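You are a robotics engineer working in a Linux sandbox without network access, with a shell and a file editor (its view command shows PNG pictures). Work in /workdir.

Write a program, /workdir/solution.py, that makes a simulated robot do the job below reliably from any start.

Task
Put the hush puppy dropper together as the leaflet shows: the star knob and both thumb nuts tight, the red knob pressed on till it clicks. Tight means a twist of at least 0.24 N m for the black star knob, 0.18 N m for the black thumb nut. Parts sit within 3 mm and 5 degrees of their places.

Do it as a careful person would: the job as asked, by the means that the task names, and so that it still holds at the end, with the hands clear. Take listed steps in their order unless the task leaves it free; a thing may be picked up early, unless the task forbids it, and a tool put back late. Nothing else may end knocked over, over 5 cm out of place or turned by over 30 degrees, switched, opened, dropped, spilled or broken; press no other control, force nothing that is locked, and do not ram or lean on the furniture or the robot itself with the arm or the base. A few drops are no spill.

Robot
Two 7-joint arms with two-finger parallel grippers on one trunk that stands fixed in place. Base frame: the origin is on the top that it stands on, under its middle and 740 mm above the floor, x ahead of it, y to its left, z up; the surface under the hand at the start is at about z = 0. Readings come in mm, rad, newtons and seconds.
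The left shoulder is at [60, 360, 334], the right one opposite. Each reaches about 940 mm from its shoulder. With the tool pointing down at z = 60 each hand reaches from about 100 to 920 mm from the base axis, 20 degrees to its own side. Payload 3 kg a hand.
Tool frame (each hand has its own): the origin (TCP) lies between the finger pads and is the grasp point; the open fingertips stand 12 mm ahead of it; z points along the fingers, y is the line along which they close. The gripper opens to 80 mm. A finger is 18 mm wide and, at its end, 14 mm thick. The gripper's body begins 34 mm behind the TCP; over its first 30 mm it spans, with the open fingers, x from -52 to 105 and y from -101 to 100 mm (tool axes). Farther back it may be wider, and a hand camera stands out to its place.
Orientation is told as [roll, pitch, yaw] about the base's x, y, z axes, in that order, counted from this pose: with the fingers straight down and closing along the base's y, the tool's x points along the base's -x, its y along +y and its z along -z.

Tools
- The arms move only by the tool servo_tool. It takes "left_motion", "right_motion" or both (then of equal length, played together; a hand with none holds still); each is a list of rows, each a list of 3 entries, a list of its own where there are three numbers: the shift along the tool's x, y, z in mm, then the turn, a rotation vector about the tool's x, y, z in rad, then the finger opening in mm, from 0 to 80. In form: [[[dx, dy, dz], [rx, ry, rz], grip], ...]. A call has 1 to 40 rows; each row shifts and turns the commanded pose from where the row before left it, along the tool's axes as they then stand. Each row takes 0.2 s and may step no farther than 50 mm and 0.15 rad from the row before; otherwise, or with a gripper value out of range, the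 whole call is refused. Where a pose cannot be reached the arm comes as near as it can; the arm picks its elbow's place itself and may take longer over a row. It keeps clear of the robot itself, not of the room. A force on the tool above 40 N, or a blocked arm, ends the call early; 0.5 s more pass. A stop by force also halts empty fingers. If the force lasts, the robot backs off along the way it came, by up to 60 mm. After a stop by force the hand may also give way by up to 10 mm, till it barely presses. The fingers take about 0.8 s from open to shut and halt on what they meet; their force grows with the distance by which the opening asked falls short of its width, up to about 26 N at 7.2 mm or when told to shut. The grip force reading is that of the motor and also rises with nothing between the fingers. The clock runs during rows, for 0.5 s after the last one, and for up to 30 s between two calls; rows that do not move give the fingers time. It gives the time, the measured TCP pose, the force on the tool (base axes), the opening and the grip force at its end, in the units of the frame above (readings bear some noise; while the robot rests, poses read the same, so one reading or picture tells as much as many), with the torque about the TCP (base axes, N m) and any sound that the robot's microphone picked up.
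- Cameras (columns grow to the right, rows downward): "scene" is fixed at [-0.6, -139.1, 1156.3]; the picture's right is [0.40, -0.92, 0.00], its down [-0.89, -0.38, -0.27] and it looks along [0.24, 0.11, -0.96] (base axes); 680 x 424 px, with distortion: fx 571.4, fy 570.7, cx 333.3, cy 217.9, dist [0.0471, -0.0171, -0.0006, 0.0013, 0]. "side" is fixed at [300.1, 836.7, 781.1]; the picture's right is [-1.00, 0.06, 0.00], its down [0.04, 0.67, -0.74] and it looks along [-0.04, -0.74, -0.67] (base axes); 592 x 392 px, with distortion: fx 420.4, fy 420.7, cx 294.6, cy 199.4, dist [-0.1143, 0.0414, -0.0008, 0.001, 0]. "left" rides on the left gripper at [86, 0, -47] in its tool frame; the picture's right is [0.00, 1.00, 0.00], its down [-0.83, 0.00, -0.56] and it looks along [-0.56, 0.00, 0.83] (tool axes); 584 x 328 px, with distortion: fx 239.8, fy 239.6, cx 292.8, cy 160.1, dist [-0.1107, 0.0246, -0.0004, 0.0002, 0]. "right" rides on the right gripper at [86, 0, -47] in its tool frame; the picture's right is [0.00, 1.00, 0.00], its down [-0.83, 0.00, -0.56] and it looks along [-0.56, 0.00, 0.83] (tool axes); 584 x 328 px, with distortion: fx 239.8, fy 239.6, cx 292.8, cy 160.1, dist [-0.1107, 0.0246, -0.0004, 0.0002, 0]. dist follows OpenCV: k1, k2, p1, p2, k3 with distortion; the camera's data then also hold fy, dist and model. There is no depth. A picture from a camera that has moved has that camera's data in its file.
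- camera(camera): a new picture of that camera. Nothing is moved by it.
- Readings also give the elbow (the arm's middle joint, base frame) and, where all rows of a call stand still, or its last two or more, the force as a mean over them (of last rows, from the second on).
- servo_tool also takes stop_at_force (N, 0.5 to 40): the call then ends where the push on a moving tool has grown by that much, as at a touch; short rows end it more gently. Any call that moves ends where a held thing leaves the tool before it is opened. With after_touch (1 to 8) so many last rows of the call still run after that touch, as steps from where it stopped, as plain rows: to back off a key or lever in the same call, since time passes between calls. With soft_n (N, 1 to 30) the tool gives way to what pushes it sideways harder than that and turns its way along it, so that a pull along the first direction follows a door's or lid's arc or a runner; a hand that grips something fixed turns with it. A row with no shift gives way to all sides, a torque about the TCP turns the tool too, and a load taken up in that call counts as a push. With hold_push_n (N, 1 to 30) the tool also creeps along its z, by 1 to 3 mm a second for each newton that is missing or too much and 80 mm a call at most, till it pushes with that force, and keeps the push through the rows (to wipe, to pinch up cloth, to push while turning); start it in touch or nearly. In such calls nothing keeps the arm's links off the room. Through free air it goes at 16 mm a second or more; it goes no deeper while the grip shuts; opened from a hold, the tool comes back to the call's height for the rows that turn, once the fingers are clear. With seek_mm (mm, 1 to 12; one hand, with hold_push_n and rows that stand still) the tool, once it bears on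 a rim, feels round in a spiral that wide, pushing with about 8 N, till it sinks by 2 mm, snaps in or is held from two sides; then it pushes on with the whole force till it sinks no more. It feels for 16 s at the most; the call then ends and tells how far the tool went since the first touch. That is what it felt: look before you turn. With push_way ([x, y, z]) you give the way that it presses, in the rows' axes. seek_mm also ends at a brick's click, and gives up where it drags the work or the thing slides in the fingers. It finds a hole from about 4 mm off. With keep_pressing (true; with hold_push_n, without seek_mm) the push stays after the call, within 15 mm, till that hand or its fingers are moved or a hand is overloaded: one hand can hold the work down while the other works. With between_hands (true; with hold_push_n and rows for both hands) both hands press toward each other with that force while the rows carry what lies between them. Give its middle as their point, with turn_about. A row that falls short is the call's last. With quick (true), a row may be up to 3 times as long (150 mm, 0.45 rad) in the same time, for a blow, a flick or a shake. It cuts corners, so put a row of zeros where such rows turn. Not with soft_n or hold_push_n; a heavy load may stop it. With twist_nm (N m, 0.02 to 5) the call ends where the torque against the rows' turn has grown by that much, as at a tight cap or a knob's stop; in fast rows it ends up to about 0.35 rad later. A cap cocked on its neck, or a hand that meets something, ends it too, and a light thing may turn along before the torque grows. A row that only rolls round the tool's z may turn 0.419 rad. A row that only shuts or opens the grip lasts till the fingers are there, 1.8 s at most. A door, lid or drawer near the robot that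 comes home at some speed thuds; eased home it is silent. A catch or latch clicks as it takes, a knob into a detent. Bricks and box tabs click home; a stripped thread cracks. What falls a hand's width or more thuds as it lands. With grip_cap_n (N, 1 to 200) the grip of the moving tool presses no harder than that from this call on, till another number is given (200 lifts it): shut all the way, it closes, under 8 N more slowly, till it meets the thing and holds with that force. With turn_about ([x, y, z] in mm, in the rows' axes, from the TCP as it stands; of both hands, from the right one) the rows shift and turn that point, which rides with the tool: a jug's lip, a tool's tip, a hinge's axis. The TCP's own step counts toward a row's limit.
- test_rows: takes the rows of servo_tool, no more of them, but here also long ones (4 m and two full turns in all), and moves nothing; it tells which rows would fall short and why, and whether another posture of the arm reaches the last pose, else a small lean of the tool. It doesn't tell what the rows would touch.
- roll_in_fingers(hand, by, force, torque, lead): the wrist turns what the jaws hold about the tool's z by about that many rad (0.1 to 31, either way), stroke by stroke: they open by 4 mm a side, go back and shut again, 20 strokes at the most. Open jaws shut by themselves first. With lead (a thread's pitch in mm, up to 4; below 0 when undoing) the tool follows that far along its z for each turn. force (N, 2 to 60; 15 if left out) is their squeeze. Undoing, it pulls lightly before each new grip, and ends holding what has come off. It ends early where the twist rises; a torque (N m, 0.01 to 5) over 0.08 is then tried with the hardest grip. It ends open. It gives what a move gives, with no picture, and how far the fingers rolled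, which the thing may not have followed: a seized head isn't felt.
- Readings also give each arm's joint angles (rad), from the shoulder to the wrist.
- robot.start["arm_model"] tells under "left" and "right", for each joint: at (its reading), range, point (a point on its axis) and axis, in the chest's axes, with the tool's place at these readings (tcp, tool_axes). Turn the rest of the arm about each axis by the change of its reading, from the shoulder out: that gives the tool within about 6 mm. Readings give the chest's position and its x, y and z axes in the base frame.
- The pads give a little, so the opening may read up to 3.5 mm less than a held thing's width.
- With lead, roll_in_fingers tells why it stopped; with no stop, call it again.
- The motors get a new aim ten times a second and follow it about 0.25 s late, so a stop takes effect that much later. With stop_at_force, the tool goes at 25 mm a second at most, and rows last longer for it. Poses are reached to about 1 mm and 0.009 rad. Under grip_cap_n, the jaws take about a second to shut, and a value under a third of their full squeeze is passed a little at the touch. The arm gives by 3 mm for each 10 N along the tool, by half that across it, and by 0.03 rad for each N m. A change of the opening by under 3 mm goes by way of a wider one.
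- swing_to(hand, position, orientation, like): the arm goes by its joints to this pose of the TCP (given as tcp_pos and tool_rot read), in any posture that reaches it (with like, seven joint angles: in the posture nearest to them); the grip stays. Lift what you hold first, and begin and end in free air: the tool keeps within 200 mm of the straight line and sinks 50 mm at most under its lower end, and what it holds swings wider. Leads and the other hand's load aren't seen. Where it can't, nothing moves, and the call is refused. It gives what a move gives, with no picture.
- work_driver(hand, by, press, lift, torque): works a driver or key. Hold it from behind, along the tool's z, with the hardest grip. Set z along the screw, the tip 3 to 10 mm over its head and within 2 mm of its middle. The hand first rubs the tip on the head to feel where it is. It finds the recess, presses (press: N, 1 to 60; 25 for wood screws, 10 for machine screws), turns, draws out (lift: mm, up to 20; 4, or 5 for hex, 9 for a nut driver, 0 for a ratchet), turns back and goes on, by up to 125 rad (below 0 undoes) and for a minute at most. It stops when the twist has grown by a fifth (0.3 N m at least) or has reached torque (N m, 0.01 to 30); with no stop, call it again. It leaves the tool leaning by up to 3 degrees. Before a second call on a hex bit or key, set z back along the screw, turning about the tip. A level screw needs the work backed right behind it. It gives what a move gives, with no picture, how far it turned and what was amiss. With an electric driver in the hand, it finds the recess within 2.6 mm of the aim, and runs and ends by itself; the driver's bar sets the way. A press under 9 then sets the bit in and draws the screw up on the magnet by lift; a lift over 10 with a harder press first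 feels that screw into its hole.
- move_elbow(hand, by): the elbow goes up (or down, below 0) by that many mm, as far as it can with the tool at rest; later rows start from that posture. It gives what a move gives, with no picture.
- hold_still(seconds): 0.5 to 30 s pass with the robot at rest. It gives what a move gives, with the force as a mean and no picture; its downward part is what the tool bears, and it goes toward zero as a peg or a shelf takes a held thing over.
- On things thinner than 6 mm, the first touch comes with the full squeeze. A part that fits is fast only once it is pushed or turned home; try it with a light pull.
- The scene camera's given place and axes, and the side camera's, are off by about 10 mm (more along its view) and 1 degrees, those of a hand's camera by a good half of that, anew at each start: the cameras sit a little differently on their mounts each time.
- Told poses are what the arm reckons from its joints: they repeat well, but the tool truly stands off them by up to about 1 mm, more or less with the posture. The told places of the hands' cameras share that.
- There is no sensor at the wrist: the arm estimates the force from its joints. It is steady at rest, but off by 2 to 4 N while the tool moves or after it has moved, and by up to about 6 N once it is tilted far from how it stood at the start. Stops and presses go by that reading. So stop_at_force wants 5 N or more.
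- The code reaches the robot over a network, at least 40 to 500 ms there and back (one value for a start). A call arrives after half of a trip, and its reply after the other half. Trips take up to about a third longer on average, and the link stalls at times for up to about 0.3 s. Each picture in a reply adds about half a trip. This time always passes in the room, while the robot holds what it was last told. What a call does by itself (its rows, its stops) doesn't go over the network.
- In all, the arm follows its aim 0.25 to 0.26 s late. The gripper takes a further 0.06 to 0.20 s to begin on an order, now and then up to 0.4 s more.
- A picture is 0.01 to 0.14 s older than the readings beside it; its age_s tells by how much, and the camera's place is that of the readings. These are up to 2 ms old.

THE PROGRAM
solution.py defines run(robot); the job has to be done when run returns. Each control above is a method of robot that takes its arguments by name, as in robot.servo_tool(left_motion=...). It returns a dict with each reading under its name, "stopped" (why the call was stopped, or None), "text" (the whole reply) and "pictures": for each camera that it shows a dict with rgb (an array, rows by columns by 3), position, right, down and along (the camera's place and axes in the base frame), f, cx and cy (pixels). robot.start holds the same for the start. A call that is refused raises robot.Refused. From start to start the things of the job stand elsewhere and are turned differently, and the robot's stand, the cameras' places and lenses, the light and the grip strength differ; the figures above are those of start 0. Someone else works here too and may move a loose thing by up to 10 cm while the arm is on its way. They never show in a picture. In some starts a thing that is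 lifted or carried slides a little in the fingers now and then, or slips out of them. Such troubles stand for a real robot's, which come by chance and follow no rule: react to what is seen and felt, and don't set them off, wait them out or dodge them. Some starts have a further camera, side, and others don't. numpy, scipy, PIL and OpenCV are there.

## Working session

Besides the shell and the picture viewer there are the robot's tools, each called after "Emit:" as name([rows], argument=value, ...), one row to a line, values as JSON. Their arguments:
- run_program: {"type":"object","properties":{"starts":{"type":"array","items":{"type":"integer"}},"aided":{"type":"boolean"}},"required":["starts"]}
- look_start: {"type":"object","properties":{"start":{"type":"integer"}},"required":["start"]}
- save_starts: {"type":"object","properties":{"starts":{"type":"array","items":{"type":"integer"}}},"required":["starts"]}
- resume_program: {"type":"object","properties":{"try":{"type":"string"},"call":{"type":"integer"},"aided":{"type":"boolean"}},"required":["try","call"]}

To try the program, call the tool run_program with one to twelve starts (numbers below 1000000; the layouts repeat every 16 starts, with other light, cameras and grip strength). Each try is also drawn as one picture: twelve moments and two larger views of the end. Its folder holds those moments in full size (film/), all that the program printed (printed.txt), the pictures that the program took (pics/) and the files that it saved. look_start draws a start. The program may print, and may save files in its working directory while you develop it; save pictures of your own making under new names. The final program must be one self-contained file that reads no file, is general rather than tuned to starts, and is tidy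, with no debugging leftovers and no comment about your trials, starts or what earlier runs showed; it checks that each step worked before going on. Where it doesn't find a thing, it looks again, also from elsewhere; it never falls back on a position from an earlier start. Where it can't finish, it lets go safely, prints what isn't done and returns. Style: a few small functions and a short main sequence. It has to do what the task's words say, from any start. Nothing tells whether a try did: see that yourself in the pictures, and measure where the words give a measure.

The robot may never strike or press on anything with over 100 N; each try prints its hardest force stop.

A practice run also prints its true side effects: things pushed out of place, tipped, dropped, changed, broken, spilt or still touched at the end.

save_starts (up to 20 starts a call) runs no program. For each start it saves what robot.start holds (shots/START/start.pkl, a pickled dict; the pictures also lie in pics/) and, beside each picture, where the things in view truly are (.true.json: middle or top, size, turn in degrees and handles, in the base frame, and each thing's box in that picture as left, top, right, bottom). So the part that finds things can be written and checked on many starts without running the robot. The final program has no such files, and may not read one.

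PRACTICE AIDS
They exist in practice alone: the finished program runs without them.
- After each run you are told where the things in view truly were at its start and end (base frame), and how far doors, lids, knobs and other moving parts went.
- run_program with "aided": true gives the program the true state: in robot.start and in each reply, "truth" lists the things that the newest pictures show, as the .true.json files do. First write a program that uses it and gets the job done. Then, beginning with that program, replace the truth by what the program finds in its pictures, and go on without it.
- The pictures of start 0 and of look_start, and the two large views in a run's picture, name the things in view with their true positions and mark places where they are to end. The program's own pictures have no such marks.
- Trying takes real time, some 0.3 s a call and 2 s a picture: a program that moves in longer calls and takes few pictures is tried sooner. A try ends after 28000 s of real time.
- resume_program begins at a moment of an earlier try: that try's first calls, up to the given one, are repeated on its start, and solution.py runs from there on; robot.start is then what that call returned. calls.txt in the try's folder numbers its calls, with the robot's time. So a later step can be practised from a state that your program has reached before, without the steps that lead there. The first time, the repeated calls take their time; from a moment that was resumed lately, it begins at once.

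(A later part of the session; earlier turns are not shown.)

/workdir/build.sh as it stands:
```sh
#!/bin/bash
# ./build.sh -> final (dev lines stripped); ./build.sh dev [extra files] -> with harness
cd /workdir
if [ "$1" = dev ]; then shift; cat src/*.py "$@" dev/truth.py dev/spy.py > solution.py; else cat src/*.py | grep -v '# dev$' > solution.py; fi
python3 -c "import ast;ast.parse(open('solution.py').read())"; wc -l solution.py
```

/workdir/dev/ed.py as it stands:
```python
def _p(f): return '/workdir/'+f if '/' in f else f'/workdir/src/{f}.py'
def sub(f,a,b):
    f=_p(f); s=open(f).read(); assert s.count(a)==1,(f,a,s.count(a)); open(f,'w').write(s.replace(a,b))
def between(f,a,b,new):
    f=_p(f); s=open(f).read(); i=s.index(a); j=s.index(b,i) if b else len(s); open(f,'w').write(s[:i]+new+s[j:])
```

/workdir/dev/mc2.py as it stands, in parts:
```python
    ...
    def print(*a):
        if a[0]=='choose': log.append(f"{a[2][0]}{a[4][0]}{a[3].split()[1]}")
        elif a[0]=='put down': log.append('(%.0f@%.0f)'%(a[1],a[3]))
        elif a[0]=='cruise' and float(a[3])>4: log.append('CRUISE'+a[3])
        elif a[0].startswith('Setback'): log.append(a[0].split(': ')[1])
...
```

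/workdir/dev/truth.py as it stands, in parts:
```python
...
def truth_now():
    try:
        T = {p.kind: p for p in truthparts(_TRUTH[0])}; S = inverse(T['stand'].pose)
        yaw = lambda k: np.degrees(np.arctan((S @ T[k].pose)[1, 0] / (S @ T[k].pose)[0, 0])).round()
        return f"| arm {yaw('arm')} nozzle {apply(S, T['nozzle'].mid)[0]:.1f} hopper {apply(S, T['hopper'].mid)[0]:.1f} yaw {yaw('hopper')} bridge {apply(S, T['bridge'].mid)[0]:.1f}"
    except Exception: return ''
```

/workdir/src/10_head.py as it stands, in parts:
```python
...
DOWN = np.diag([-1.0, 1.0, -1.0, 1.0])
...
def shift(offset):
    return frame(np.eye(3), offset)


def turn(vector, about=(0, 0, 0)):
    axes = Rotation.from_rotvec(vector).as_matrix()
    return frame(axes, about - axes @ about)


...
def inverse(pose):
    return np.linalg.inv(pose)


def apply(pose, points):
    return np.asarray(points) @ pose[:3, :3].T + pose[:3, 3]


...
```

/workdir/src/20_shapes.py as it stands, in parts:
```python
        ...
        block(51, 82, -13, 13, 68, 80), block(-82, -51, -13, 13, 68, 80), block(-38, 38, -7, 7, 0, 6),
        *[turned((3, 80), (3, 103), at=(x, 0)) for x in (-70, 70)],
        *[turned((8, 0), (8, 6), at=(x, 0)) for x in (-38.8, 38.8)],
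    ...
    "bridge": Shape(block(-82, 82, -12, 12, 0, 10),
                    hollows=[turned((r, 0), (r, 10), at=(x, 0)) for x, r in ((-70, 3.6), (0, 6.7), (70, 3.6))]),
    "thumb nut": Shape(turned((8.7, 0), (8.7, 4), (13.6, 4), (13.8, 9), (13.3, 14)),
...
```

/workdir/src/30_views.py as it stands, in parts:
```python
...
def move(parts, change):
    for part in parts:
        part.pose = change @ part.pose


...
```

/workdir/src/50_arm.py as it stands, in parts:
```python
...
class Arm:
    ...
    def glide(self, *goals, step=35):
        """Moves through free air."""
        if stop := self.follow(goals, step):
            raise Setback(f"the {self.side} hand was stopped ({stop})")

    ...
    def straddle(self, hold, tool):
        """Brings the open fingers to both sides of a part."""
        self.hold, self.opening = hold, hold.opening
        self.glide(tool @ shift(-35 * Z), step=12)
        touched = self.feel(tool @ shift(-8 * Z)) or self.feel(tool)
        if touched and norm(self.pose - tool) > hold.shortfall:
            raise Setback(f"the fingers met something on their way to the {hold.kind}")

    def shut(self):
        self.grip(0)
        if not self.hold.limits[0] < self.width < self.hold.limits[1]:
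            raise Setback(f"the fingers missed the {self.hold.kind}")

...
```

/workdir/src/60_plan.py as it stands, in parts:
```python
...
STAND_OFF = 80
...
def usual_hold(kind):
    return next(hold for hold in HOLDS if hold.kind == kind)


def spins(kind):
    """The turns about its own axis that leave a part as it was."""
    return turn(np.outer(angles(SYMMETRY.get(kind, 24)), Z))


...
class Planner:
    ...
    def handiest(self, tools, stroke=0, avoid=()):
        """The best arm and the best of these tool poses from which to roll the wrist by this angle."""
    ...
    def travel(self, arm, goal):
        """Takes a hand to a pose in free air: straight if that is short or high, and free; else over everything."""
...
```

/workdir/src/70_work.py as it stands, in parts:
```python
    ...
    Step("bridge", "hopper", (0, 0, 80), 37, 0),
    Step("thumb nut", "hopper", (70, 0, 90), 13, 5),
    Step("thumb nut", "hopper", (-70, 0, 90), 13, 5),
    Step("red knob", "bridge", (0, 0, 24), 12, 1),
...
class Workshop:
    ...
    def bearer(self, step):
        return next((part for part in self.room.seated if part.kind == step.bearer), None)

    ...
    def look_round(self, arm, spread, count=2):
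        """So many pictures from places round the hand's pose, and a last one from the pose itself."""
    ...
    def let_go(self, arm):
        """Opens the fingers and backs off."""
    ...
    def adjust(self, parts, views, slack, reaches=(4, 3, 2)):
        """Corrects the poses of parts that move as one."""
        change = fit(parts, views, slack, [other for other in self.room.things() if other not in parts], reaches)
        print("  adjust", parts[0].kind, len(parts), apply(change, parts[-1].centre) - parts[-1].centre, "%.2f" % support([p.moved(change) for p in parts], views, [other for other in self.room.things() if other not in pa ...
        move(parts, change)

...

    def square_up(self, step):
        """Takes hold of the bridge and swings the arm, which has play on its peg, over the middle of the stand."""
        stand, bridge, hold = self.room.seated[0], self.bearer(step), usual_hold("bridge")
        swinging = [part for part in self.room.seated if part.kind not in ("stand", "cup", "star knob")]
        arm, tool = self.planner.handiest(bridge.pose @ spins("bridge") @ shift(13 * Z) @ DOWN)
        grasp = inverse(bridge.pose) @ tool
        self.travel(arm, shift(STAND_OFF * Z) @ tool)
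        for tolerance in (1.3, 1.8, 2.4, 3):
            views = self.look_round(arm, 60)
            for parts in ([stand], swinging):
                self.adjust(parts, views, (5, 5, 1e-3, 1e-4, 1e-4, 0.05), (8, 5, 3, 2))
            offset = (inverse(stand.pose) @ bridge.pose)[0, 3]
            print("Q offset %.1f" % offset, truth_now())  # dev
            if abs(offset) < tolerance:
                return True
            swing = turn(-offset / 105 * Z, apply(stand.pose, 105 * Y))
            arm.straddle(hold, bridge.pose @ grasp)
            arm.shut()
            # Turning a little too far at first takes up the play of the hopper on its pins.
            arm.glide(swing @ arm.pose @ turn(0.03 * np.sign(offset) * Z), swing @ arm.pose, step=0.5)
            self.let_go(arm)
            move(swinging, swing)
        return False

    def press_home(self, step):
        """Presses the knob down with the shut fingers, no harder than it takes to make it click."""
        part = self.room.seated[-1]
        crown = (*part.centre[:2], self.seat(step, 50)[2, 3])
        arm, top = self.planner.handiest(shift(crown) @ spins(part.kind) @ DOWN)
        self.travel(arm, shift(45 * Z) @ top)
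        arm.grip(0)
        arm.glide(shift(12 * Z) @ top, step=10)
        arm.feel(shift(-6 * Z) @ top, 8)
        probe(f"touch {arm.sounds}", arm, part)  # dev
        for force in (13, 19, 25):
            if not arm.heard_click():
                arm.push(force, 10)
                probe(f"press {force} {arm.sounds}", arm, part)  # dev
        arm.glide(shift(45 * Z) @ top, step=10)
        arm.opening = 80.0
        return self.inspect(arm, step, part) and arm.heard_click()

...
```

```bash
cd /workdir && export OMP_NUM_THREADS=1 OPENBLAS_NUM_THREADS=1 && cat > /tmp/e.py <<'EOF'
exec(open('/workdir/dev/ed.py').read())
sub('20_shapes','for x in (-70, 70)]','for x in (-69, 69)]')
sub('20_shapes','((-70, 3.6), (0, 6.7), (70, 3.6))','((-69, 3.6), (0, 6.7), (69, 3.6))')
sub('70_work','(70, 0, 90)','(69, 0, 90)')
sub('70_work','(-70, 0, 90)','(-69, 0, 90)')
between('70_work','    def square_up(','    def press_home(','''    def square_up(self, step):
        """Takes hold of the bridge and swings the arm, which has play on its peg, over the middle of the stand."""
        parts, hold, push = {part.kind: part for part in self.room.seated}, usual_hold("bridge"), 0
        stand, hopper, bridge = parts["stand"], parts["hopper"], self.bearer(step)
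        swinging = [part for part in self.room.seated if part.kind not in ("stand", "cup", "star knob")]
        arm, tool = self.planner.handiest(bridge.pose @ spins("bridge") @ shift(13 * Z) @ DOWN)
        grasp = inverse(bridge.pose) @ tool
        self.travel(arm, shift(STAND_OFF * Z) @ tool)
        for tolerance in (1, 1.2, 1.5, 2, 3):
            views = self.look_round(arm, 60)
            for group in ([stand], swinging):
                self.adjust(group, views, (5, 5, 1e-3, 1e-4, 1e-4, 0.05), (8, 5, 3, 2))
            self.adjust([hopper], views, (2, 2, 1e-3, 1e-4, 1e-4, 0.05), (3, 2, 2))
            offset = (inverse(stand.pose) @ hopper.pose)[0, 3]
            print("Q offset %.1f" % offset, truth_now())  # dev
            if abs(offset) < tolerance:
                return True
            # The parts give before the arm slides, so a push that was too short is followed by a longer one.
            push = offset + 0.5 * push * (push * offset > 0)
            swing = turn(-push / 105 * Z, apply(stand.pose, 105 * Y))
            arm.straddle(hold, bridge.pose @ grasp)
            arm.shut()
            # Turning a little too far at first takes up the play of the hopper on its pins.
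            arm.glide(swing @ arm.pose @ turn(0.02 * np.sign(offset) * Z), swing @ arm.pose, step=0.5)
            self.let_go(arm)
            move(swinging, swing)
        return False

''')
EOF
python3 /tmp/e.py; cat dev/t80.py; timeout 500 python3 dev/t80.py 2>&1 | cut -c1-170 | tail -50
```

```text
# drops: where the hand was, its speed, and where the part came to rest
exec(open('/workdir/dev/lib.py').read())
import re
for f in sorted(glob.glob('/workdir/runs/*/log.txt')):
    run=f.split('/')[3]; ev=[(int(m[1]),m[2]) for l in open(f) if (m:=re.match(r'\[(\d+) .*: the (.*) slipped out',l))]
    if not ev: continue
    C=calls(run)
    for c,kind in ev:
        n,k,r=C[c]; h=k.get('hand') or ('left' if 'left_motion' in k else 'right' if 'right_motion' in k else None)
        g=max(i for i in range(c) if 'grip_cap_n' in C[i][1]); h='left' if 'left_motion' in C[g][1] else 'right'
        prev=next(C[i][2] for i in range(c-1,0,-1) if 'left_tcp_pos' in C[i][2])
        def at(r,near): 
            P=[t for t in r.get('truth',[]) if _NAMES.get(t['name'])==kind]
            return min(P,key=lambda t:norm(np.subtract(t['centre'],near))) if P else None
        p0,p1=np.array(prev[h+'_tcp_pos']),np.array(r[h+'_tcp_pos'])
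        later=[t for i in range(c,min(c+30,len(C))) if (t:=at(C[i][2],p1))]
        rows=k.get(h+'_motion',[]); v=max([norm(x[0]) for x in rows],default=0)*5
        print(run,kind,n[:5],'+%.0fs'%(r['time_s']-C[g][2]['time_s']),'v%.0f'%v,'from',np.round(C[g][2][h+'_tcp_pos']),p0.round(),p1.round(),'->',(np.round(later[-1]['centre']),later[-1].get('tilt')) if later else None, 'd=%.0f'%norm((later[-1]['centre']-p1)[:2]) if later else '')
020_start8 star knob servo +2s v50 from [109. 102. 136.] [109. 102. 136.] [110. 102. 181.] -> (array([102.,  98., 125.]), 0) d=8
020_start9 ring servo +2s v44 from [376. -39.  32.] [376. -39.  32.] [388. -51.  44.] -> (array([350., -54.,  18.]), 18) d=38
021_start17 ring servo +2s v49 from [353. -13.  32.] [353. -13.  32.] [353. -14.  42.] -> (array([358., -32.,  19.]), 0) d=19
021_start19 arm servo +2s v50 from [334. 375.  23.] [334. 375.  23.] [334. 375.  73.] -> (array([309., 375.,  30.]), 0) d=25
021_start22 nozzle servo +6s v105 from [109. -34.  48.] [110. -34.  98.] [109. -35. 140.] -> (array([ 93., -45.,  20.]), 74) d=19
021_start22 ring servo +2s v47 from [376. -39.  33.] [376. -39.  33.] [395. -75.  43.] -> (array([381., -39.,  18.]), 19) d=39
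021_start28 red knob servo +8s v154 from [ 262. -397.   23.] [ 325. -334.  164.] [ 305. -208.  188.] -> (array([ 405., -245.,   23.]), 75) d=106
021_start30 thumb nut servo +9s v116 from [185. 179.  12.] [185. 179. 202.] [275. 161. 279.] -> (array([240., 169.,   7.]), 0) d=36
023_start34 star knob servo +2s v42 from [ 301. -224.   21.] [ 301. -224.   21.] [ 301. -224.   70.] -> (array([ 300., -220.,   14.]), 0) d=4
023_start34 star knob servo +2s v50 from [ 301. -219.   20.] [ 301. -219.   20.] [ 300. -219.   71.] -> (array([ 287., -203.,   16.]), 75) d=21
023_start34 red knob servo +118s v94 from [ 460. -240.   22.] [376.  63. 250.] [370. -95. 122.] -> (array([403., -24.,  23.]), 75) d=78
023_start35 arm servo +5s v85 from [335. 376.  23.] [334. 376. 106.] [334. 376. 105.] -> (array([309., 375.,  30.]), 0) d=25
023_start36 arm servo +2s v42 from [413. 373.  22.] [413. 373.  22.] [413. 373.  72.] -> (array([417., 371.,  30.]), 0) d=5
023_start36 ring servo +3s v50 from [351. -14.  32.] [351. -14.  32.] [386. -74.  25.] -> (array([390., -91.,  11.]), 0) d=17
023_start42 thumb nut servo +6s v163 from [311.  78.  24.] [311.  77.  74.] [310.  76. 267.] -> (array([318., 142., 214.]), 0) d=66
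025_start39 ring servo +4s v50 from [352. -13.  32.] [352. -13.  32.] [407. -64.  25.] -> (array([410., -82.,  11.]), 0) d=18
025_start44 plunger servo +2s v50 from [ 448. -150.  112.] [ 448. -150.  112.] [ 449. -150.  162.] -> (array([ 448., -150.,   72.]), 0) d=1
025_start50 ring servo +8s v122 from [394. -62.  22.] [394. -63. 138.] [381.  38. 185.] -> (array([390., -53.,  15.]), 11) d=91
026_start53 ring servo +2s v49 from [ 355. -112.   32.] [ 355. -112.   32.] [ 381. -148.   45.] -> (array([ 360., -130.,   19.]), 0) d=28
026_start57 ring servo +5s v120 from [415. -86.  22.] [415. -86.  72.] [414. -85.  95.] -> (array([356., -83.,  11.]), 0) d=59
026_start58 ring servo +4s v11 from [376. -40.  32.] [416. -85.  44.] [416. -85.  38.] -> (array([398., -64.,  11.]), 0) d=27
026_start58 ring servo +9s v151 from [417. -64.  21.] [417. -64.  90.] [380. 131. 178.] -> (array([377.,  56.,  22.]), 31) d=75
026_start61 nozzle servo +2s v42 from [ 95. 191.  47.] [ 95. 191.  47.] [ 95. 192.  97.] -> (array([100., 195.,  28.]), 0) d=6
026_start63 red knob servo +9s v89 from [154. -74.  23.] [153. -73. 197.] [300. -43. 290.] -> (array([350., 241.,  23.]), 75) d=288
026_start63 red knob servo +8s v202 from [358. 239.  27.] [357. 239.  98.] [357. 238. 300.] -> (array([643.,  58.,  15.]), 75) d=338
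026_start65 spring swing +12s v0 from [ 413. -234.   32.] [447.  90. 237.] [446.  90. 237.] -> (array([502., 140.,   9.]), 90) d=75
026_start68 spring servo +8s v174 from [ 379. -133.   24.] [ 379. -134.  114.] [382.  96. 274.] -> (array([458.,  -7.,  17.]), 90) d=127
027_start58 nozzle servo +2s v50 from [ 112. -115.   49.] [ 112. -115.   49.] [ 112. -115.   99.] -> (array([ 111., -108.,   28.]), 0) d=7
027_start68 star knob servo +2s v50 from [ 329. -210.   20.] [ 329. -210.   20.] [ 328. -209.   69.] -> (array([ 396., -242.,   14.]), 180) d=76
027_start68 ring servo +2s v42 from [402. -77.  21.] [402. -77.  21.] [402. -77.  70.] -> (array([395., -94.,  11.]), 0) d=18
027_start68 spring servo +22s v38 from [ 415. -130.   28.] [410.  -2. 146.] [410.  -2. 139.] -> (array([392., -22.,  17.]), 90) d=27
027_start72 nozzle servo +3s v50 from [404. 108.  49.] [404. 108.  49.] [404. 107.  99.] -> (array([296.,  53.,  27.]), 125) d=121
027_start76 nozzle hold_ +27s v0 from [538. 140.  48.] [217.   0. 192.] [217.   0. 192.] -> (array([216.,   0.,  98.]), 0) d=1
027_start80 ring servo +1s v46 from [ 306. -162.   32.] [ 306. -162.   32.] [ 306. -162.   41.] -> (array([ 308., -180.,   19.]), 0) d=18
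```

```bash
cd /workdir && export OMP_NUM_THREADS=1 OPENBLAS_NUM_THREADS=1 && ./build.sh && cp -r src dev/old/src_028 && cp solution.py dev/old/solution_028.py && grep -n "versus\|keep(\|probe(\|truth\|# dev" solution.py | head; python3 -m pyflakes solution.py 2>&1 | head -5; python3 - <<'EOF'
import ast,builtins,importlib.util as u
s=u.spec_from_file_location('s','/workdir/solution.py'); m=u.module_from_spec(s); s.loader.exec_module(m)
import symtable
def walk(t):
    for sy in t.get_symbols():
        if sy.is_global() and sy.is_referenced() and not hasattr(m,sy.get_name()) and not hasattr(builtins,sy.get_name()): print('undefined',t.get_name(),sy.get_name())
        if t.get_type()!='module' and str(t.get_type()).lower().endswith('function') and sy.is_assigned() and not sy.is_referenced() and sy.get_name()!='_' and not any(sy.get_name() in c.get_identifiers() for c in t.get_children()): print('unused',t.get_name(),sy.get_name())
    for c in t.get_children(): walk(c)
walk(symtable.symtable(open('/workdir/solution.py').read(),'s','exec')); print('checked')
EOF
awk 'length>120' solution.py
```

```text
1903 solution.py
python3.13: No module named pyflakes
undefined top x
undefined top r
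undefined top y
undefined top a
undefined top z
unused clear finger
unused clear sides
unused slopes level
unused rated reach
unused find upright
unused crowding low
unused crowding high
unused resting price
unused makeshift tilts
unused way_up rightings
unused __init__ readings
unused tour scatter
unused tour aim
checked
```

Emit:
run_program(starts=[99,101,102,105,107,109,113,116,120,127], aided=false)

```text
start 99: the program ran to its end; ended at 3052 s after 1994 calls; force stops 0; side effects: none; picture: runs/028_start99/film.png
truly, at the start (base frame, mm): dropper stand middle [380.0, 200.0, 59.0], turned -90.0 degrees; white drip cup middle [375.0, 83.0, 21.0], turned -26.0 degrees; hopper arm middle [309.0, 375.0, 30.0], turned -90.0 degrees; white nozzle middle [245.0, 279.0, 28.0], turned 164.0 degrees; red sealing ring middle [360.0, -30.0, 19.0], turned -90.0 degrees; batter hopper middle [299.0, 557.0, 60.0], turned -74.0 degrees; valve plunger middle [445.0, 50.0, 72.0], turned -90.0 degrees; valve spring middle [152.0, 103.0, 16.0], turned -72.0 degrees; teal bridge middle [310.0, -35.0, 21.0], turned -90.0 degrees; black star knob middle [293.0, -239.0, 14.0], turned 77.0 degrees; black thumb nut middle [397.0, -224.0, 7.0], turned 72.0 degrees; black thumb nut middle [103.0, 4.0, 7.0], turned 36.0 degrees; red lift knob middle [162.0, 15.0, 19.0], turned -66.0 degrees; dropper leaflet middle [601.0, -35.0, 133.0], turned -91.0 degrees; yellow parts board middle [350.0, 435.0, 4.0], turned -90.0 degrees; blue napkin middle [480.0, -393.0, 25.0], its own corners [[474.0, -431.0, 5.0], [546.0, -448.0, 11.0], [532.0, -432.0, 34.0], [450.0, -332.0, 5.0]], 23% lying open
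truly, at the end (base frame, mm): dropper stand middle [381.0, 201.0, 59.0], turned -89.0 degrees; white drip cup middle [345.0, 200.0, 29.0], turned -81.0 degrees; hopper arm middle [395.0, 201.0, 110.0], turned -89.0 degrees; white nozzle middle [345.0, 199.0, 98.0], turned 43.0 degrees; red sealing ring middle [336.0, 203.0, 123.0], turned -87.0 degrees; batter hopper middle [299.0, 558.0, 60.0], turned -74.0 degrees; valve plunger middle [445.0, 50.0, 72.0], turned -90.0 degrees; valve spring middle [152.0, 103.0, 16.0], turned -72.0 degrees; teal bridge middle [310.0, -35.0, 21.0], turned -90.0 degrees; black star knob middle [451.0, 201.0, 118.0], turned -25.0 degrees; black thumb nut middle [397.0, -224.0, 7.0], turned 72.0 degrees; black thumb nut middle [103.0, 4.0, 7.0], turned 36.0 degrees; red lift knob middle [162.0, 15.0, 19.0], turned -66.0 degrees; red napkin middle [296.0, -390.0, 26.0], its own corners [[309.0, -397.0, 14.0], [371.0, -443.0, 14.0], [275.0, -378.0, 43.0], [189.0, -328.0, 1.0]], 30% lying open; yellow t-shirt middle [311.0, 808.0, 41.0], its own corners (two of the hem, then the upper outer ends) [[231.0, 820.0, 6.0], [315.0, 835.0, 5.0], [332.0, 707.0, 5.0], [257.0, 884.0, 6.0]], the middle of its top edge [394.0, 739.0, 6.0], 16% lying open; white linen tray middle [400.0, -412.0, 13.0], turned 0.0 degrees
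Setback with the cup: the cup slipped out of the fingers
Setback with the ring: the fingers missed the ring
Setback with the ring: the ring slipped out of the fingers
Setback with the ring: the ring is not to be seen
Setback with the ring: the ring is not to be seen
Setback with the ring: the ring is not to be seen
Setback with the ring: the ring is not to be seen
Setback with the ring: the ring is not to be seen
Setback with the ring: the ring is not to be seen
Setback with the ring: the ring is not to be seen
Setback with the ring: the ring is not to be seen
Setback with the ring: the ring is not to be seen
Setback with the ring: the ring is not to be seen
Setback with the ring: the ring is not to be seen
Setback with the ring: the ring is not to be seen
Setback with the ring: the ring is not to be seen
Stopped, as the ring could not be fitted. Not done: ring, hopper, plunger, spring, bridge, thumb nut, thumb nut, red knob.

start 101: the program ran to its end; ended at 1880 s after 1308 calls; force stops 0; side effects: none; picture: runs/028_start101/film.png
truly, at the start (base frame, mm): dropper stand middle [322.0, 78.0, 59.0], turned 88.0 degrees; white drip cup middle [224.0, -307.0, 13.0], turned -92.0 degrees; hopper arm middle [342.0, 274.0, 30.0], turned -89.0 degrees; white nozzle middle [186.0, -175.0, 28.0], turned 173.0 degrees; red sealing ring middle [360.0, -130.0, 19.0], turned -90.0 degrees; batter hopper middle [319.0, 428.0, 60.0], turned 142.0 degrees; valve plunger middle [445.0, -50.0, 72.0], turned -90.0 degrees; valve spring middle [467.0, 138.0, 16.0], turned -47.0 degrees; teal bridge middle [310.0, -135.0, 21.0], turned -90.0 degrees; black star knob middle [369.0, 186.0, 14.0], turned -108.0 degrees; black thumb nut middle [397.0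, -345.0, 7.0], turned -18.0 degrees; black thumb nut middle [181.0, -24.0, 7.0], turned 150.0 degrees; red lift knob middle [178.0, -83.0, 19.0], turned 42.0 degrees; dropper leaflet middle [620.0, -154.0, 133.0], turned -90.0 degrees; yellow parts board middle [382.0, 334.0, 4.0], turned -89.0 degrees; yellow peg board middle [350.0, -135.0, 14.0], turned -90.0 degrees
truly, at the end (base frame, mm): dropper stand middle [321.0, 78.0, 59.0], turned 89.0 degrees; white drip cup middle [357.0, 77.0, 29.0], turned -168.0 degrees; hopper arm middle [307.0, 78.0, 110.0], turned 89.0 degrees; white nozzle middle [355.0, 77.0, 98.0], turned -163.0 degrees; red sealing ring middle [356.0, 78.0, 115.0], turned -48.0 degrees; batter hopper middle [355.0, 77.0, 169.0], turned 89.0 degrees; valve plunger middle [356.0, 77.0, 168.0], turned -106.0 degrees; valve spring middle [356.0, 77.0, 180.0], turned -67.0 degrees; teal bridge middle [356.0, 77.0, 202.0], turned -91.0 degrees; black star knob middle [252.0, 79.0, 118.0], turned 148.0 degrees; black thumb nut middle [355.0, 8.0, 214.0], turned -142.0 degrees; black thumb nut middle [356.0, 146.0, 214.0], turned 17.0 degrees; red lift knob middle [356.0, 77.0, 239.0], turned 31.0 degrees; yellow t-shirt middle [311.0, 708.0, 41.0], its own corners (two of the hem, then the upper outer ends) [[230.0, 720.0, 6.0], [315.0, 735.0, 5.0], [332.0, 608.0, 5.0], [257.0, 784.0, 6.0]], the middle of its top edge [394.0, 640.0, 6.0], 16% lying open; red napkin middle [296.0, -489.0, 26.0], its own corners [[309.0, -497.0, 14.0], [372.0, -543.0, 14.0], [275.0, -477.0, 43.0], [189.0, -428.0, 1.0]], 30% lying open; blue laundry basket middle [400.0, 700.0, 35.0], turned -90.0 degrees
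Setback with the cup: the cup does not go in
Setback with the arm: the arm does not sit right
The dropper is assembled.

start 102: the program ran to its end; ended at 1829 s after 1352 calls; force stops 0; side effects: none; picture: runs/028_start102/film.png
truly, at the start (base frame, mm): dropper stand middle [384.0, 200.0, 59.0], turned -98.0 degrees; white drip cup middle [446.0, -213.0, 13.0], turned -92.0 degrees; hopper arm middle [421.0, 345.0, 30.0], turned 89.0 degrees; white nozzle middle [106.0, -34.0, 28.0], turned -103.0 degrees; red sealing ring middle [360.0, -30.0, 19.0], turned -90.0 degrees; batter hopper middle [421.0, 506.0, 60.0], turned -43.0 degrees; valve plunger middle [445.0, 50.0, 72.0], turned -90.0 degrees; valve spring middle [114.0, 85.0, 16.0], turned -24.0 degrees; teal bridge middle [310.0, -35.0, 21.0], turned -90.0 degrees; black star knob middle [437.0, -101.0, 22.0], turned -141.0 degrees; black thumb nut middle [188.0, 285.0, 7.0], turned 119.0 degrees; black thumb nut middle [207.0, 187.0, 7.0], turned -58.0 degrees; red lift knob middle [324.0, -223.0, 19.0], turned -111.0 degrees; dropper leaflet middle [613.0, -43.0, 133.0], turned -92.0 degrees; blue napkin middle [480.0, -393.0, 25.0], its own corners [[474.0, -431.0, 5.0], [546.0, -448.0, 11.0], [532.0, -432.0, 34.0], [450.0, -332.0, 5.0]], 23% lying open; yellow parts board middle [350.0, 435.0, 4.0], turned -90.0 degrees
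truly, at the end (base frame, mm): dropper stand middle [384.0, 201.0, 59.0], turned -98.0 degrees; white drip cup middle [350.0, 205.0, 29.0], turned -67.0 degrees; hopper arm middle [398.0, 200.0, 110.0], turned -99.0 degrees; white nozzle middle [350.0, 207.0, 98.0], turned -66.0 degrees; red sealing ring middle [350.0, 208.0, 114.0], turned -122.0 degrees; batter hopper middle [350.0, 207.0, 168.0], turned -100.0 degrees; valve plunger middle [350.0, 207.0, 168.0], turned -104.0 degrees; valve spring middle [351.0, 208.0, 180.0], turned 161.0 degrees; teal bridge middle [350.0, 208.0, 202.0], turned -100.0 degrees; black star knob middle [454.0, 191.0, 118.0], turned -72.0 degrees; black thumb nut middle [339.0, 139.0, 214.0], turned 154.0 degrees; black thumb nut middle [361.0, 275.0, 214.0], turned 47.0 degrees; red lift knob middle [350.0, 207.0, 239.0], turned 148.0 degrees; red napkin middle [296.0, -390.0, 26.0], its own corners [[309.0, -397.0, 14.0], [371.0, -443.0, 14.0], [275.0, -378.0, 43.0], [189.0, -328.0, 1.0]], 30% lying open; yellow t-shirt middle [311.0, 808.0, 41.0], its own corners (two of the hem, then the upper outer ends) [[231.0, 820.0, 6.0], [315.0, 835.0, 5.0], [332.0, 707.0, 5.0], [257.0, 884.0, 6.0]], the middle of its top edge [394.0, 739.0, 6.0], 16% lying open; white linen tray middle [400.0, -412.0, 13.0], turned 0.0 degrees
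Setback with the cup: the cup slipped out of the fingers
The dropper is assembled.

start 105: the program ran to its end; ended at 1988 s after 1423 calls; force stops 1, the hardest at 40 N; side effects: none; picture: runs/028_start105/film.png
truly, at the start (base frame, mm): dropper stand middle [386.0, 208.0, 59.0], turned -91.0 degrees; white drip cup middle [422.0, -103.0, 21.0], turned -178.0 degrees; hopper arm middle [408.0, 368.0, 30.0], turned 77.0 degrees; white nozzle middle [463.0, -208.0, 28.0], turned 65.0 degrees; red sealing ring middle [360.0, -30.0, 19.0], turned -90.0 degrees; batter hopper middle [284.0, 618.0, 46.0], turned 179.0 degrees; valve plunger middle [445.0, 50.0, 72.0], turned -90.0 degrees; valve spring middle [190.0, -207.0, 16.0], turned 86.0 degrees; teal bridge middle [310.0, -35.0, 21.0], turned -90.0 degrees; black star knob middle [243.0, 245.0, 14.0], turned -128.0 degrees; black thumb nut middle [187.0, 303.0, 7.0], turned -90.0 degrees; black thumb nut middle [200.0, 132.0, 7.0], turned -154.0 degrees; red lift knob middle [248.0, -231.0, 19.0], turned 109.0 degrees; dropper leaflet middle [615.0, -44.0, 133.0], turned -90.0 degrees; yellow parts board middle [377.0, 437.0, 4.0], turned -87.0 degrees; blue napkin middle [480.0, -393.0, 25.0], its own corners [[474.0, -431.0, 5.0], [546.0, -448.0, 11.0], [532.0, -432.0, 34.0], [450.0, -332.0, 5.0]], 23% lying open
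truly, at the end (base frame, mm): dropper stand middle [386.0, 208.0, 59.0], turned -91.0 degrees; white drip cup middle [351.0, 209.0, 29.0], turned -41.0 degrees; hopper arm middle [400.0, 209.0, 110.0], turned -91.0 degrees; white nozzle middle [351.0, 209.0, 98.0], turned 177.0 degrees; red sealing ring middle [351.0, 210.0, 115.0], turned -60.0 degrees; batter hopper middle [351.0, 210.0, 169.0], turned -91.0 degrees; valve plunger middle [351.0, 209.0, 168.0], turned -79.0 degrees; valve spring middle [350.0, 208.0, 180.0], turned 35.0 degrees; teal bridge middle [351.0, 210.0, 202.0], turned -91.0 degrees; black star knob middle [456.0, 207.0, 118.0], turned -106.0 degrees; black thumb nut middle [350.0, 141.0, 214.0], turned -28.0 degrees; black thumb nut middle [352.0, 279.0, 214.0], turned 151.0 degrees; red lift knob middle [351.0, 209.0, 239.0], turned -105.0 degrees; red napkin middle [296.0, -390.0, 26.0], its own corners [[309.0, -397.0, 14.0], [371.0, -443.0, 14.0], [275.0, -378.0, 43.0], [189.0, -328.0, 1.0]], 30% lying open; yellow t-shirt middle [311.0, 809.0, 40.0], its own corners (two of the hem, then the upper outer ends) [[230.0, 822.0, 6.0], [315.0, 836.0, 5.0], [331.0, 709.0, 5.0], [257.0, 887.0, 6.0]], the middle of its top edge [394.0, 741.0, 6.0], 16% lying open; white linen tray middle [400.0, -412.0, 13.0], turned 0.0 degrees
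Setback with the hopper: the fingers met something on their way to the hopper
Setback with the red knob: the red knob slipped out of the fingers
The dropper is assembled.

start 107: the program ran to its end; ended at 1914 s after 1165 calls; force stops 0; side effects: none; picture: runs/028_start107/film.png
truly, at the start (base frame, mm): dropper stand middle [374.0, 145.0, 59.0], turned -91.0 degrees; white drip cup middle [226.0, 32.0, 21.0], turned 167.0 degrees; hopper arm middle [259.0, 311.0, 30.0], turned -94.0 degrees; white nozzle middle [128.0, -179.0, 28.0], turned 107.0 degrees; red sealing ring middle [360.0, -80.0, 19.0], turned -90.0 degrees; batter hopper middle [453.0, 319.0, 60.0], turned 87.0 degrees; valve plunger middle [445.0, 0.0, 72.0], turned -90.0 degrees; valve spring middle [95.0, 27.0, 16.0], turned 0.0 degrees; teal bridge middle [310.0, -85.0, 21.0], turned -90.0 degrees; black star knob middle [421.0, -72.0, 22.0], turned 10.0 degrees; black thumb nut middle [346.0, -278.0, 7.0], turned -175.0 degrees; black thumb nut middle [137.0, -261.0, 7.0], turned 137.0 degrees; red lift knob middle [277.0, -205.0, 27.0], turned 96.0 degrees; dropper leaflet middle [608.0, -72.0, 133.0], turned -92.0 degrees; blue napkin middle [480.0, -443.0, 25.0], its own corners [[474.0, -481.0, 5.0], [546.0, -498.0, 11.0], [532.0, -482.0, 34.0], [450.0, -382.0, 5.0]], 23% lying open; yellow peg board middle [350.0, -85.0, 14.0], turned -90.0 degrees
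truly, at the end (base frame, mm): dropper stand middle [375.0, 145.0, 59.0], turned -91.0 degrees; white drip cup middle [339.0, 146.0, 29.0], turned -45.0 degrees; hopper arm middle [388.0, 145.0, 110.0], turned -91.0 degrees; white nozzle middle [339.0, 145.0, 98.0], turned 15.0 degrees; red sealing ring middle [339.0, 145.0, 114.0], turned -126.0 degrees; batter hopper middle [339.0, 146.0, 168.0], turned 88.0 degrees; valve plunger middle [339.0, 146.0, 168.0], turned -95.0 degrees; valve spring middle [338.0, 146.0, 180.0], turned -30.0 degrees; teal bridge middle [340.0, 146.0, 202.0], turned -92.0 degrees; black star knob middle [445.0, 144.0, 118.0], turned 158.0 degrees; black thumb nut middle [336.0, 77.0, 217.0], turned 59.0 degrees; black thumb nut middle [342.0, 215.0, 214.0], turned 42.0 degrees; red lift knob middle [339.0, 146.0, 239.0], turned 20.0 degrees; red napkin middle [296.0, -440.0, 26.0], its own corners [[309.0, -447.0, 14.0], [371.0, -493.0, 14.0], [275.0, -428.0, 43.0], [189.0, -378.0, 1.0]], 30% lying open; blue napkin middle [480.0, -443.0, 25.0], its own corners [[474.0, -481.0, 5.0], [546.0, -498.0, 11.0], [532.0, -482.0, 34.0], [450.0, -382.0, 5.0]], 23% lying open; white linen tray middle [400.0, -462.0, 13.0], turned 0.0 degrees
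The dropper is assembled.

start 109: the program ran to its end; ended at 1673 s after 1244 calls; force stops 0; side effects: none; picture: runs/028_start109/film.png
truly, at the start (base frame, mm): dropper stand middle [368.0, 169.0, 59.0], turned -93.0 degrees; white drip cup middle [330.0, -283.0, 13.0], turned -173.0 degrees; hopper arm middle [362.0, 319.0, 30.0], turned 81.0 degrees; white nozzle middle [184.0, 207.0, 28.0], turned -149.0 degrees; red sealing ring middle [360.0, -80.0, 19.0], turned -90.0 degrees; batter hopper middle [337.0, 503.0, 60.0], turned -82.0 degrees; valve plunger middle [445.0, 0.0, 72.0], turned -90.0 degrees; valve spring middle [231.0, -173.0, 24.0], turned 177.0 degrees; teal bridge middle [310.0, -85.0, 21.0], turned -90.0 degrees; black star knob middle [279.0, 65.0, 16.0], turned -54.0 degrees; black thumb nut middle [333.0, 38.0, 15.0], turned -15.0 degrees; black thumb nut middle [166.0, -120.0, 7.0], turned 109.0 degrees; red lift knob middle [432.0, 61.0, 19.0], turned -62.0 degrees; dropper leaflet middle [614.0, -77.0, 133.0], turned -91.0 degrees; yellow parts board middle [354.0, 393.0, 4.0], turned -95.0 degrees; yellow peg board middle [350.0, -85.0, 14.0], turned -90.0 degrees
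truly, at the end (base frame, mm): dropper stand middle [369.0, 170.0, 59.0], turned -92.0 degrees; white drip cup middle [334.0, 171.0, 29.0], turned -55.0 degrees; hopper arm middle [382.0, 171.0, 110.0], turned -92.0 degrees; white nozzle middle [333.0, 171.0, 98.0], turned 118.0 degrees; red sealing ring middle [332.0, 171.0, 115.0], turned -141.0 degrees; batter hopper middle [334.0, 172.0, 169.0], turned -92.0 degrees; valve plunger middle [333.0, 172.0, 168.0], turned -112.0 degrees; valve spring middle [332.0, 173.0, 180.0], turned 79.0 degrees; teal bridge middle [333.0, 172.0, 202.0], turned -91.0 degrees; black star knob middle [439.0, 168.0, 118.0], turned 40.0 degrees; black thumb nut middle [336.0, 241.0, 214.0], turned 18.0 degrees; black thumb nut middle [332.0, 103.0, 214.0], turned 158.0 degrees; red lift knob middle [333.0, 172.0, 239.0], turned 76.0 degrees; yellow t-shirt middle [311.0, 758.0, 41.0], its own corners (two of the hem, then the upper outer ends) [[231.0, 770.0, 6.0], [315.0, 785.0, 5.0], [332.0, 657.0, 5.0], [257.0, 834.0, 6.0]], the middle of its top edge [394.0, 689.0, 6.0], 16% lying open; red napkin middle [296.0, -440.0, 26.0], its own corners [[309.0, -447.0, 14.0], [371.0, -493.0, 14.0], [275.0, -428.0, 43.0], [189.0, -378.0, 1.0]], 30% lying open; blue napkin middle [480.0, -443.0, 25.0], its own corners [[474.0, -481.0, 5.0], [546.0, -498.0, 11.0], [532.0, -482.0, 34.0], [450.0, -382.0, 5.0]], 23% lying open
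The dropper is assembled.

start 113: the program ran to its end; ended at 1624 s after 1222 calls; force stops 0; side effects: none; picture: runs/028_start113/film.png
truly, at the start (base frame, mm): dropper stand middle [380.0, 215.0, 59.0], turned -90.0 degrees; white drip cup middle [435.0, -115.0, 21.0], turned -90.0 degrees; hopper arm middle [254.0, 387.0, 30.0], turned -98.0 degrees; white nozzle middle [247.0, 86.0, 36.0], turned 138.0 degrees; red sealing ring middle [360.0, -30.0, 19.0], turned -90.0 degrees; batter hopper middle [283.0, 622.0, 45.0], turned -5.0 degrees; valve plunger middle [445.0, 50.0, 72.0], turned -90.0 degrees; valve spring middle [414.0, -236.0, 16.0], turned -62.0 degrees; teal bridge middle [310.0, -35.0, 21.0], turned -90.0 degrees; black star knob middle [209.0, 172.0, 14.0], turned 152.0 degrees; black thumb nut middle [226.0, -220.0, 7.0], turned -117.0 degrees; black thumb nut middle [364.0, -167.0, 11.0], turned -16.0 degrees; red lift knob middle [173.0, -137.0, 19.0], turned -164.0 degrees; dropper leaflet middle [609.0, -62.0, 133.0], turned -91.0 degrees; yellow peg board middle [350.0, -35.0, 14.0], turned -90.0 degrees; yellow parts board middle [356.0, 452.0, 4.0], turned -81.0 degrees
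truly, at the end (base frame, mm): dropper stand middle [380.0, 215.0, 59.0], turned -90.0 degrees; white drip cup middle [346.0, 215.0, 29.0], turned -30.0 degrees; hopper arm middle [394.0, 216.0, 110.0], turned -90.0 degrees; white nozzle middle [346.0, 215.0, 98.0], turned 119.0 degrees; red sealing ring middle [347.0, 216.0, 115.0], turned 118.0 degrees; batter hopper middle [346.0, 216.0, 169.0], turned 90.0 degrees; valve plunger middle [346.0, 216.0, 168.0], turned -74.0 degrees; valve spring middle [347.0, 215.0, 180.0], turned 151.0 degrees; teal bridge middle [345.0, 216.0, 202.0], turned -90.0 degrees; black star knob middle [450.0, 215.0, 118.0], turned 130.0 degrees; black thumb nut middle [346.0, 147.0, 214.0], turned -134.0 degrees; black thumb nut middle [345.0, 285.0, 214.0], turned -148.0 degrees; red lift knob middle [346.0, 216.0, 239.0], turned 123.0 degrees; red napkin middle [296.0, -389.0, 26.0], its own corners [[309.0, -397.0, 14.0], [371.0, -443.0, 14.0], [275.0, -377.0, 43.0], [189.0, -328.0, 1.0]], 30% lying open; yellow t-shirt middle [311.0, 810.0, 41.0], its own corners (two of the hem, then the upper outer ends) [[230.0, 823.0, 6.0], [315.0, 837.0, 5.0], [331.0, 710.0, 5.0], [257.0, 888.0, 6.0]], the middle of its top edge [395.0, 742.0, 6.0], 16% lying open; white linen tray middle [400.0, -412.0, 13.0], turned 0.0 degrees
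Setback with the ring: the fingers missed the ring
The dropper is assembled.

start 116: the program ran to its end; ended at 1694 s after 1236 calls; force stops 0; side effects: none; picture: runs/028_start116/film.png
truly, at the start (base frame, mm): dropper stand middle [380.0, 200.0, 59.0], turned -90.0 degrees; white drip cup middle [392.0, -104.0, 21.0], turned 13.0 degrees; hopper arm middle [417.0, 371.0, 30.0], turned -114.0 degrees; white nozzle middle [211.0, 165.0, 28.0], turned 144.0 degrees; red sealing ring middle [360.0, -30.0, 19.0], turned -90.0 degrees; batter hopper middle [375.0, 556.0, 60.0], turned 143.0 degrees; valve plunger middle [445.0, 50.0, 72.0], turned -90.0 degrees; valve spring middle [461.0, -188.0, 9.0], turned 3.0 degrees; teal bridge middle [310.0, -35.0, 21.0], turned -90.0 degrees; black star knob middle [329.0, -210.0, 14.0], turned -47.0 degrees; black thumb nut middle [143.0, 232.0, 7.0], turned -73.0 degrees; black thumb nut middle [318.0, 100.0, 10.0], turned -124.0 degrees; red lift knob middle [140.0, 79.0, 19.0], turned -49.0 degrees; dropper leaflet middle [600.0, -65.0, 133.0], turned -90.0 degrees; yellow parts board middle [401.0, 437.0, 4.0], turned -87.0 degrees; blue napkin middle [480.0, -393.0, 25.0], its own corners [[474.0, -431.0, 5.0], [546.0, -448.0, 11.0], [532.0, -432.0, 34.0], [450.0, -332.0, 5.0]], 23% lying open
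truly, at the end (base frame, mm): dropper stand middle [380.0, 201.0, 59.0], turned -90.0 degrees; white drip cup middle [346.0, 201.0, 29.0], turned -166.0 degrees; hopper arm middle [395.0, 201.0, 110.0], turned -90.0 degrees; white nozzle middle [345.0, 200.0, 98.0], turned 126.0 degrees; red sealing ring middle [345.0, 200.0, 115.0], turned -94.0 degrees; batter hopper middle [346.0, 200.0, 168.0], turned 91.0 degrees; valve plunger middle [346.0, 200.0, 168.0], turned -94.0 degrees; valve spring middle [344.0, 200.0, 180.0], turned -175.0 degrees; teal bridge middle [346.0, 199.0, 202.0], turned -89.0 degrees; black star knob middle [450.0, 201.0, 118.0], turned -71.0 degrees; black thumb nut middle [347.0, 131.0, 214.0], turned -88.0 degrees; black thumb nut middle [345.0, 269.0, 214.0], turned -54.0 degrees; red lift knob middle [346.0, 200.0, 239.0], turned -125.0 degrees; red napkin middle [296.0, -390.0, 26.0], its own corners [[309.0, -397.0, 14.0], [371.0, -443.0, 14.0], [275.0, -378.0, 43.0], [189.0, -328.0, 1.0]], 30% lying open; yellow t-shirt middle [311.0, 808.0, 41.0], its own corners (two of the hem, then the upper outer ends) [[231.0, 820.0, 6.0], [315.0, 835.0, 5.0], [332.0, 707.0, 5.0], [257.0, 884.0, 6.0]], the middle of its top edge [394.0, 739.0, 6.0], 16% lying open; white linen tray middle [400.0, -412.0, 13.0], turned 0.0 degrees
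The dropper is assembled.

start 120: the program ran to its end; ended at 1888 s after 1359 calls; force stops 0; side effects: none; picture: runs/028_start120/film.png
truly, at the start (base frame, mm): dropper stand middle [180.0, 103.0, 59.0], turned 91.0 degrees; white drip cup middle [331.0, -314.0, 13.0], turned 112.0 degrees; hopper arm middle [312.0, 275.0, 30.0], turned 78.0 degrees; white nozzle middle [405.0, 107.0, 28.0], turned -22.0 degrees; red sealing ring middle [360.0, -130.0, 19.0], turned -90.0 degrees; batter hopper middle [371.0, 456.0, 60.0], turned -163.0 degrees; valve plunger middle [445.0, -50.0, 72.0], turned -90.0 degrees; valve spring middle [455.0, 40.0, 16.0], turned 115.0 degrees; teal bridge middle [310.0, -135.0, 21.0], turned -90.0 degrees; black star knob middle [249.0, -92.0, 22.0], turned 20.0 degrees; black thumb nut middle [147.0, -100.0, 7.0], turned 115.0 degrees; black thumb nut middle [189.0, -196.0, 7.0], turned 176.0 degrees; red lift knob middle [122.0, -210.0, 19.0], turned -40.0 degrees; dropper leaflet middle [601.0, -144.0, 133.0], turned -92.0 degrees; yellow peg board middle [350.0, -135.0, 14.0], turned -90.0 degrees; yellow parts board middle [387.0, 355.0, 4.0], turned -92.0 degrees
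truly, at the end (base frame, mm): dropper stand middle [180.0, 103.0, 59.0], turned 91.0 degrees; white drip cup middle [215.0, 103.0, 29.0], turned 52.0 degrees; hopper arm middle [166.0, 103.0, 110.0], turned 92.0 degrees; white nozzle middle [215.0, 105.0, 98.0], turned 95.0 degrees; red sealing ring middle [215.0, 106.0, 114.0], turned -49.0 degrees; batter hopper middle [214.0, 105.0, 168.0], turned 91.0 degrees; valve plunger middle [214.0, 105.0, 168.0], turned 26.0 degrees; valve spring middle [215.0, 105.0, 180.0], turned -150.0 degrees; teal bridge middle [215.0, 104.0, 202.0], turned -89.0 degrees; black star knob middle [110.0, 102.0, 118.0], turned -35.0 degrees; black thumb nut middle [216.0, 36.0, 214.0], turned 115.0 degrees; black thumb nut middle [213.0, 174.0, 214.0], turned 73.0 degrees; red lift knob middle [214.0, 105.0, 239.0], turned -148.0 degrees; yellow t-shirt middle [311.0, 708.0, 41.0], its own corners (two of the hem, then the upper outer ends) [[231.0, 720.0, 6.0], [315.0, 735.0, 5.0], [332.0, 607.0, 5.0], [257.0, 784.0, 6.0]], the middle of its top edge [394.0, 639.0, 6.0], 16% lying open; red napkin middle [296.0, -490.0, 26.0], its own corners [[309.0, -497.0, 14.0], [371.0, -543.0, 14.0], [275.0, -478.0, 43.0], [189.0, -428.0, 1.0]], 30% lying open; blue laundry basket middle [400.0, 700.0, 35.0], turned -90.0 degrees
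Setback with the ring: the ring slipped out of the fingers
The dropper is assembled.

start 127: the program ran to its end; ended at 1635 s after 1206 calls; force stops 0; side effects: none; picture: runs/028_start127/film.png
truly, at the start (base frame, mm): dropper stand middle [380.0, -13.0, 59.0], turned -83.0 degrees; white drip cup middle [377.0, -426.0, 13.0], turned -28.0 degrees; hopper arm middle [199.0, 159.0, 30.0], turned 68.0 degrees; white nozzle middle [226.0, -460.0, 27.0], turned 135.0 degrees; red sealing ring middle [360.0, -230.0, 19.0], turned -90.0 degrees; batter hopper middle [315.0, 324.0, 60.0], turned -12.0 degrees; valve plunger middle [445.0, -150.0, 72.0], turned -90.0 degrees; valve spring middle [246.0, -285.0, 24.0], turned 89.0 degrees; teal bridge middle [310.0, -235.0, 21.0], turned -90.0 degrees; black star knob middle [168.0, 37.0, 14.0], turned 153.0 degrees; black thumb nut middle [157.0, -230.0, 7.0], turned 34.0 degrees; black thumb nut middle [373.0, -297.0, 15.0], turned 24.0 degrees; red lift knob middle [153.0, -74.0, 19.0], turned -178.0 degrees; dropper leaflet middle [606.0, -262.0, 133.0], turned -93.0 degrees; blue napkin middle [480.0, -593.0, 24.0], its own corners [[474.0, -631.0, 5.0], [546.0, -648.0, 10.0], [532.0, -632.0, 34.0], [450.0, -532.0, 5.0]], 23% lying open
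truly, at the end (base frame, mm): dropper stand middle [380.0, -14.0, 59.0], turned -84.0 degrees; white drip cup middle [346.0, -17.0, 29.0], turned 98.0 degrees; hopper arm middle [394.0, -13.0, 110.0], turned -83.0 degrees; white nozzle middle [346.0, -18.0, 98.0], turned -5.0 degrees; red sealing ring middle [345.0, -19.0, 114.0], turned -35.0 degrees; batter hopper middle [346.0, -19.0, 168.0], turned -84.0 degrees; valve plunger middle [345.0, -18.0, 168.0], turned 165.0 degrees; valve spring middle [345.0, -19.0, 180.0], turned 87.0 degrees; teal bridge middle [346.0, -19.0, 202.0], turned -84.0 degrees; black star knob middle [450.0, -6.0, 118.0], turned 78.0 degrees; black thumb nut middle [353.0, -87.0, 214.0], turned -53.0 degrees; black thumb nut middle [338.0, 50.0, 214.0], turned 12.0 degrees; red lift knob middle [345.0, -18.0, 239.0], turned -141.0 degrees; yellow t-shirt middle [311.0, 608.0, 41.0], its own corners (two of the hem, then the upper outer ends) [[230.0, 620.0, 6.0], [315.0, 635.0, 5.0], [332.0, 508.0, 5.0], [257.0, 684.0, 6.0]], the middle of its top edge [394.0, 540.0, 6.0], 16% lying open; blue laundry basket middle [400.0, 600.0, 35.0], turned -90.0 degrees; green t-shirt middle [501.0, 585.0, 42.0], its own corners (two of the hem, then the upper outer ends) [[528.0, 541.0, 5.0], [491.0, 580.0, 5.0], [528.0, 696.0, 5.0], [535.0, 615.0, 5.0]], the middle of its top edge [513.0, 608.0, 75.0], 16% lying open
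The dropper is assembled.
```

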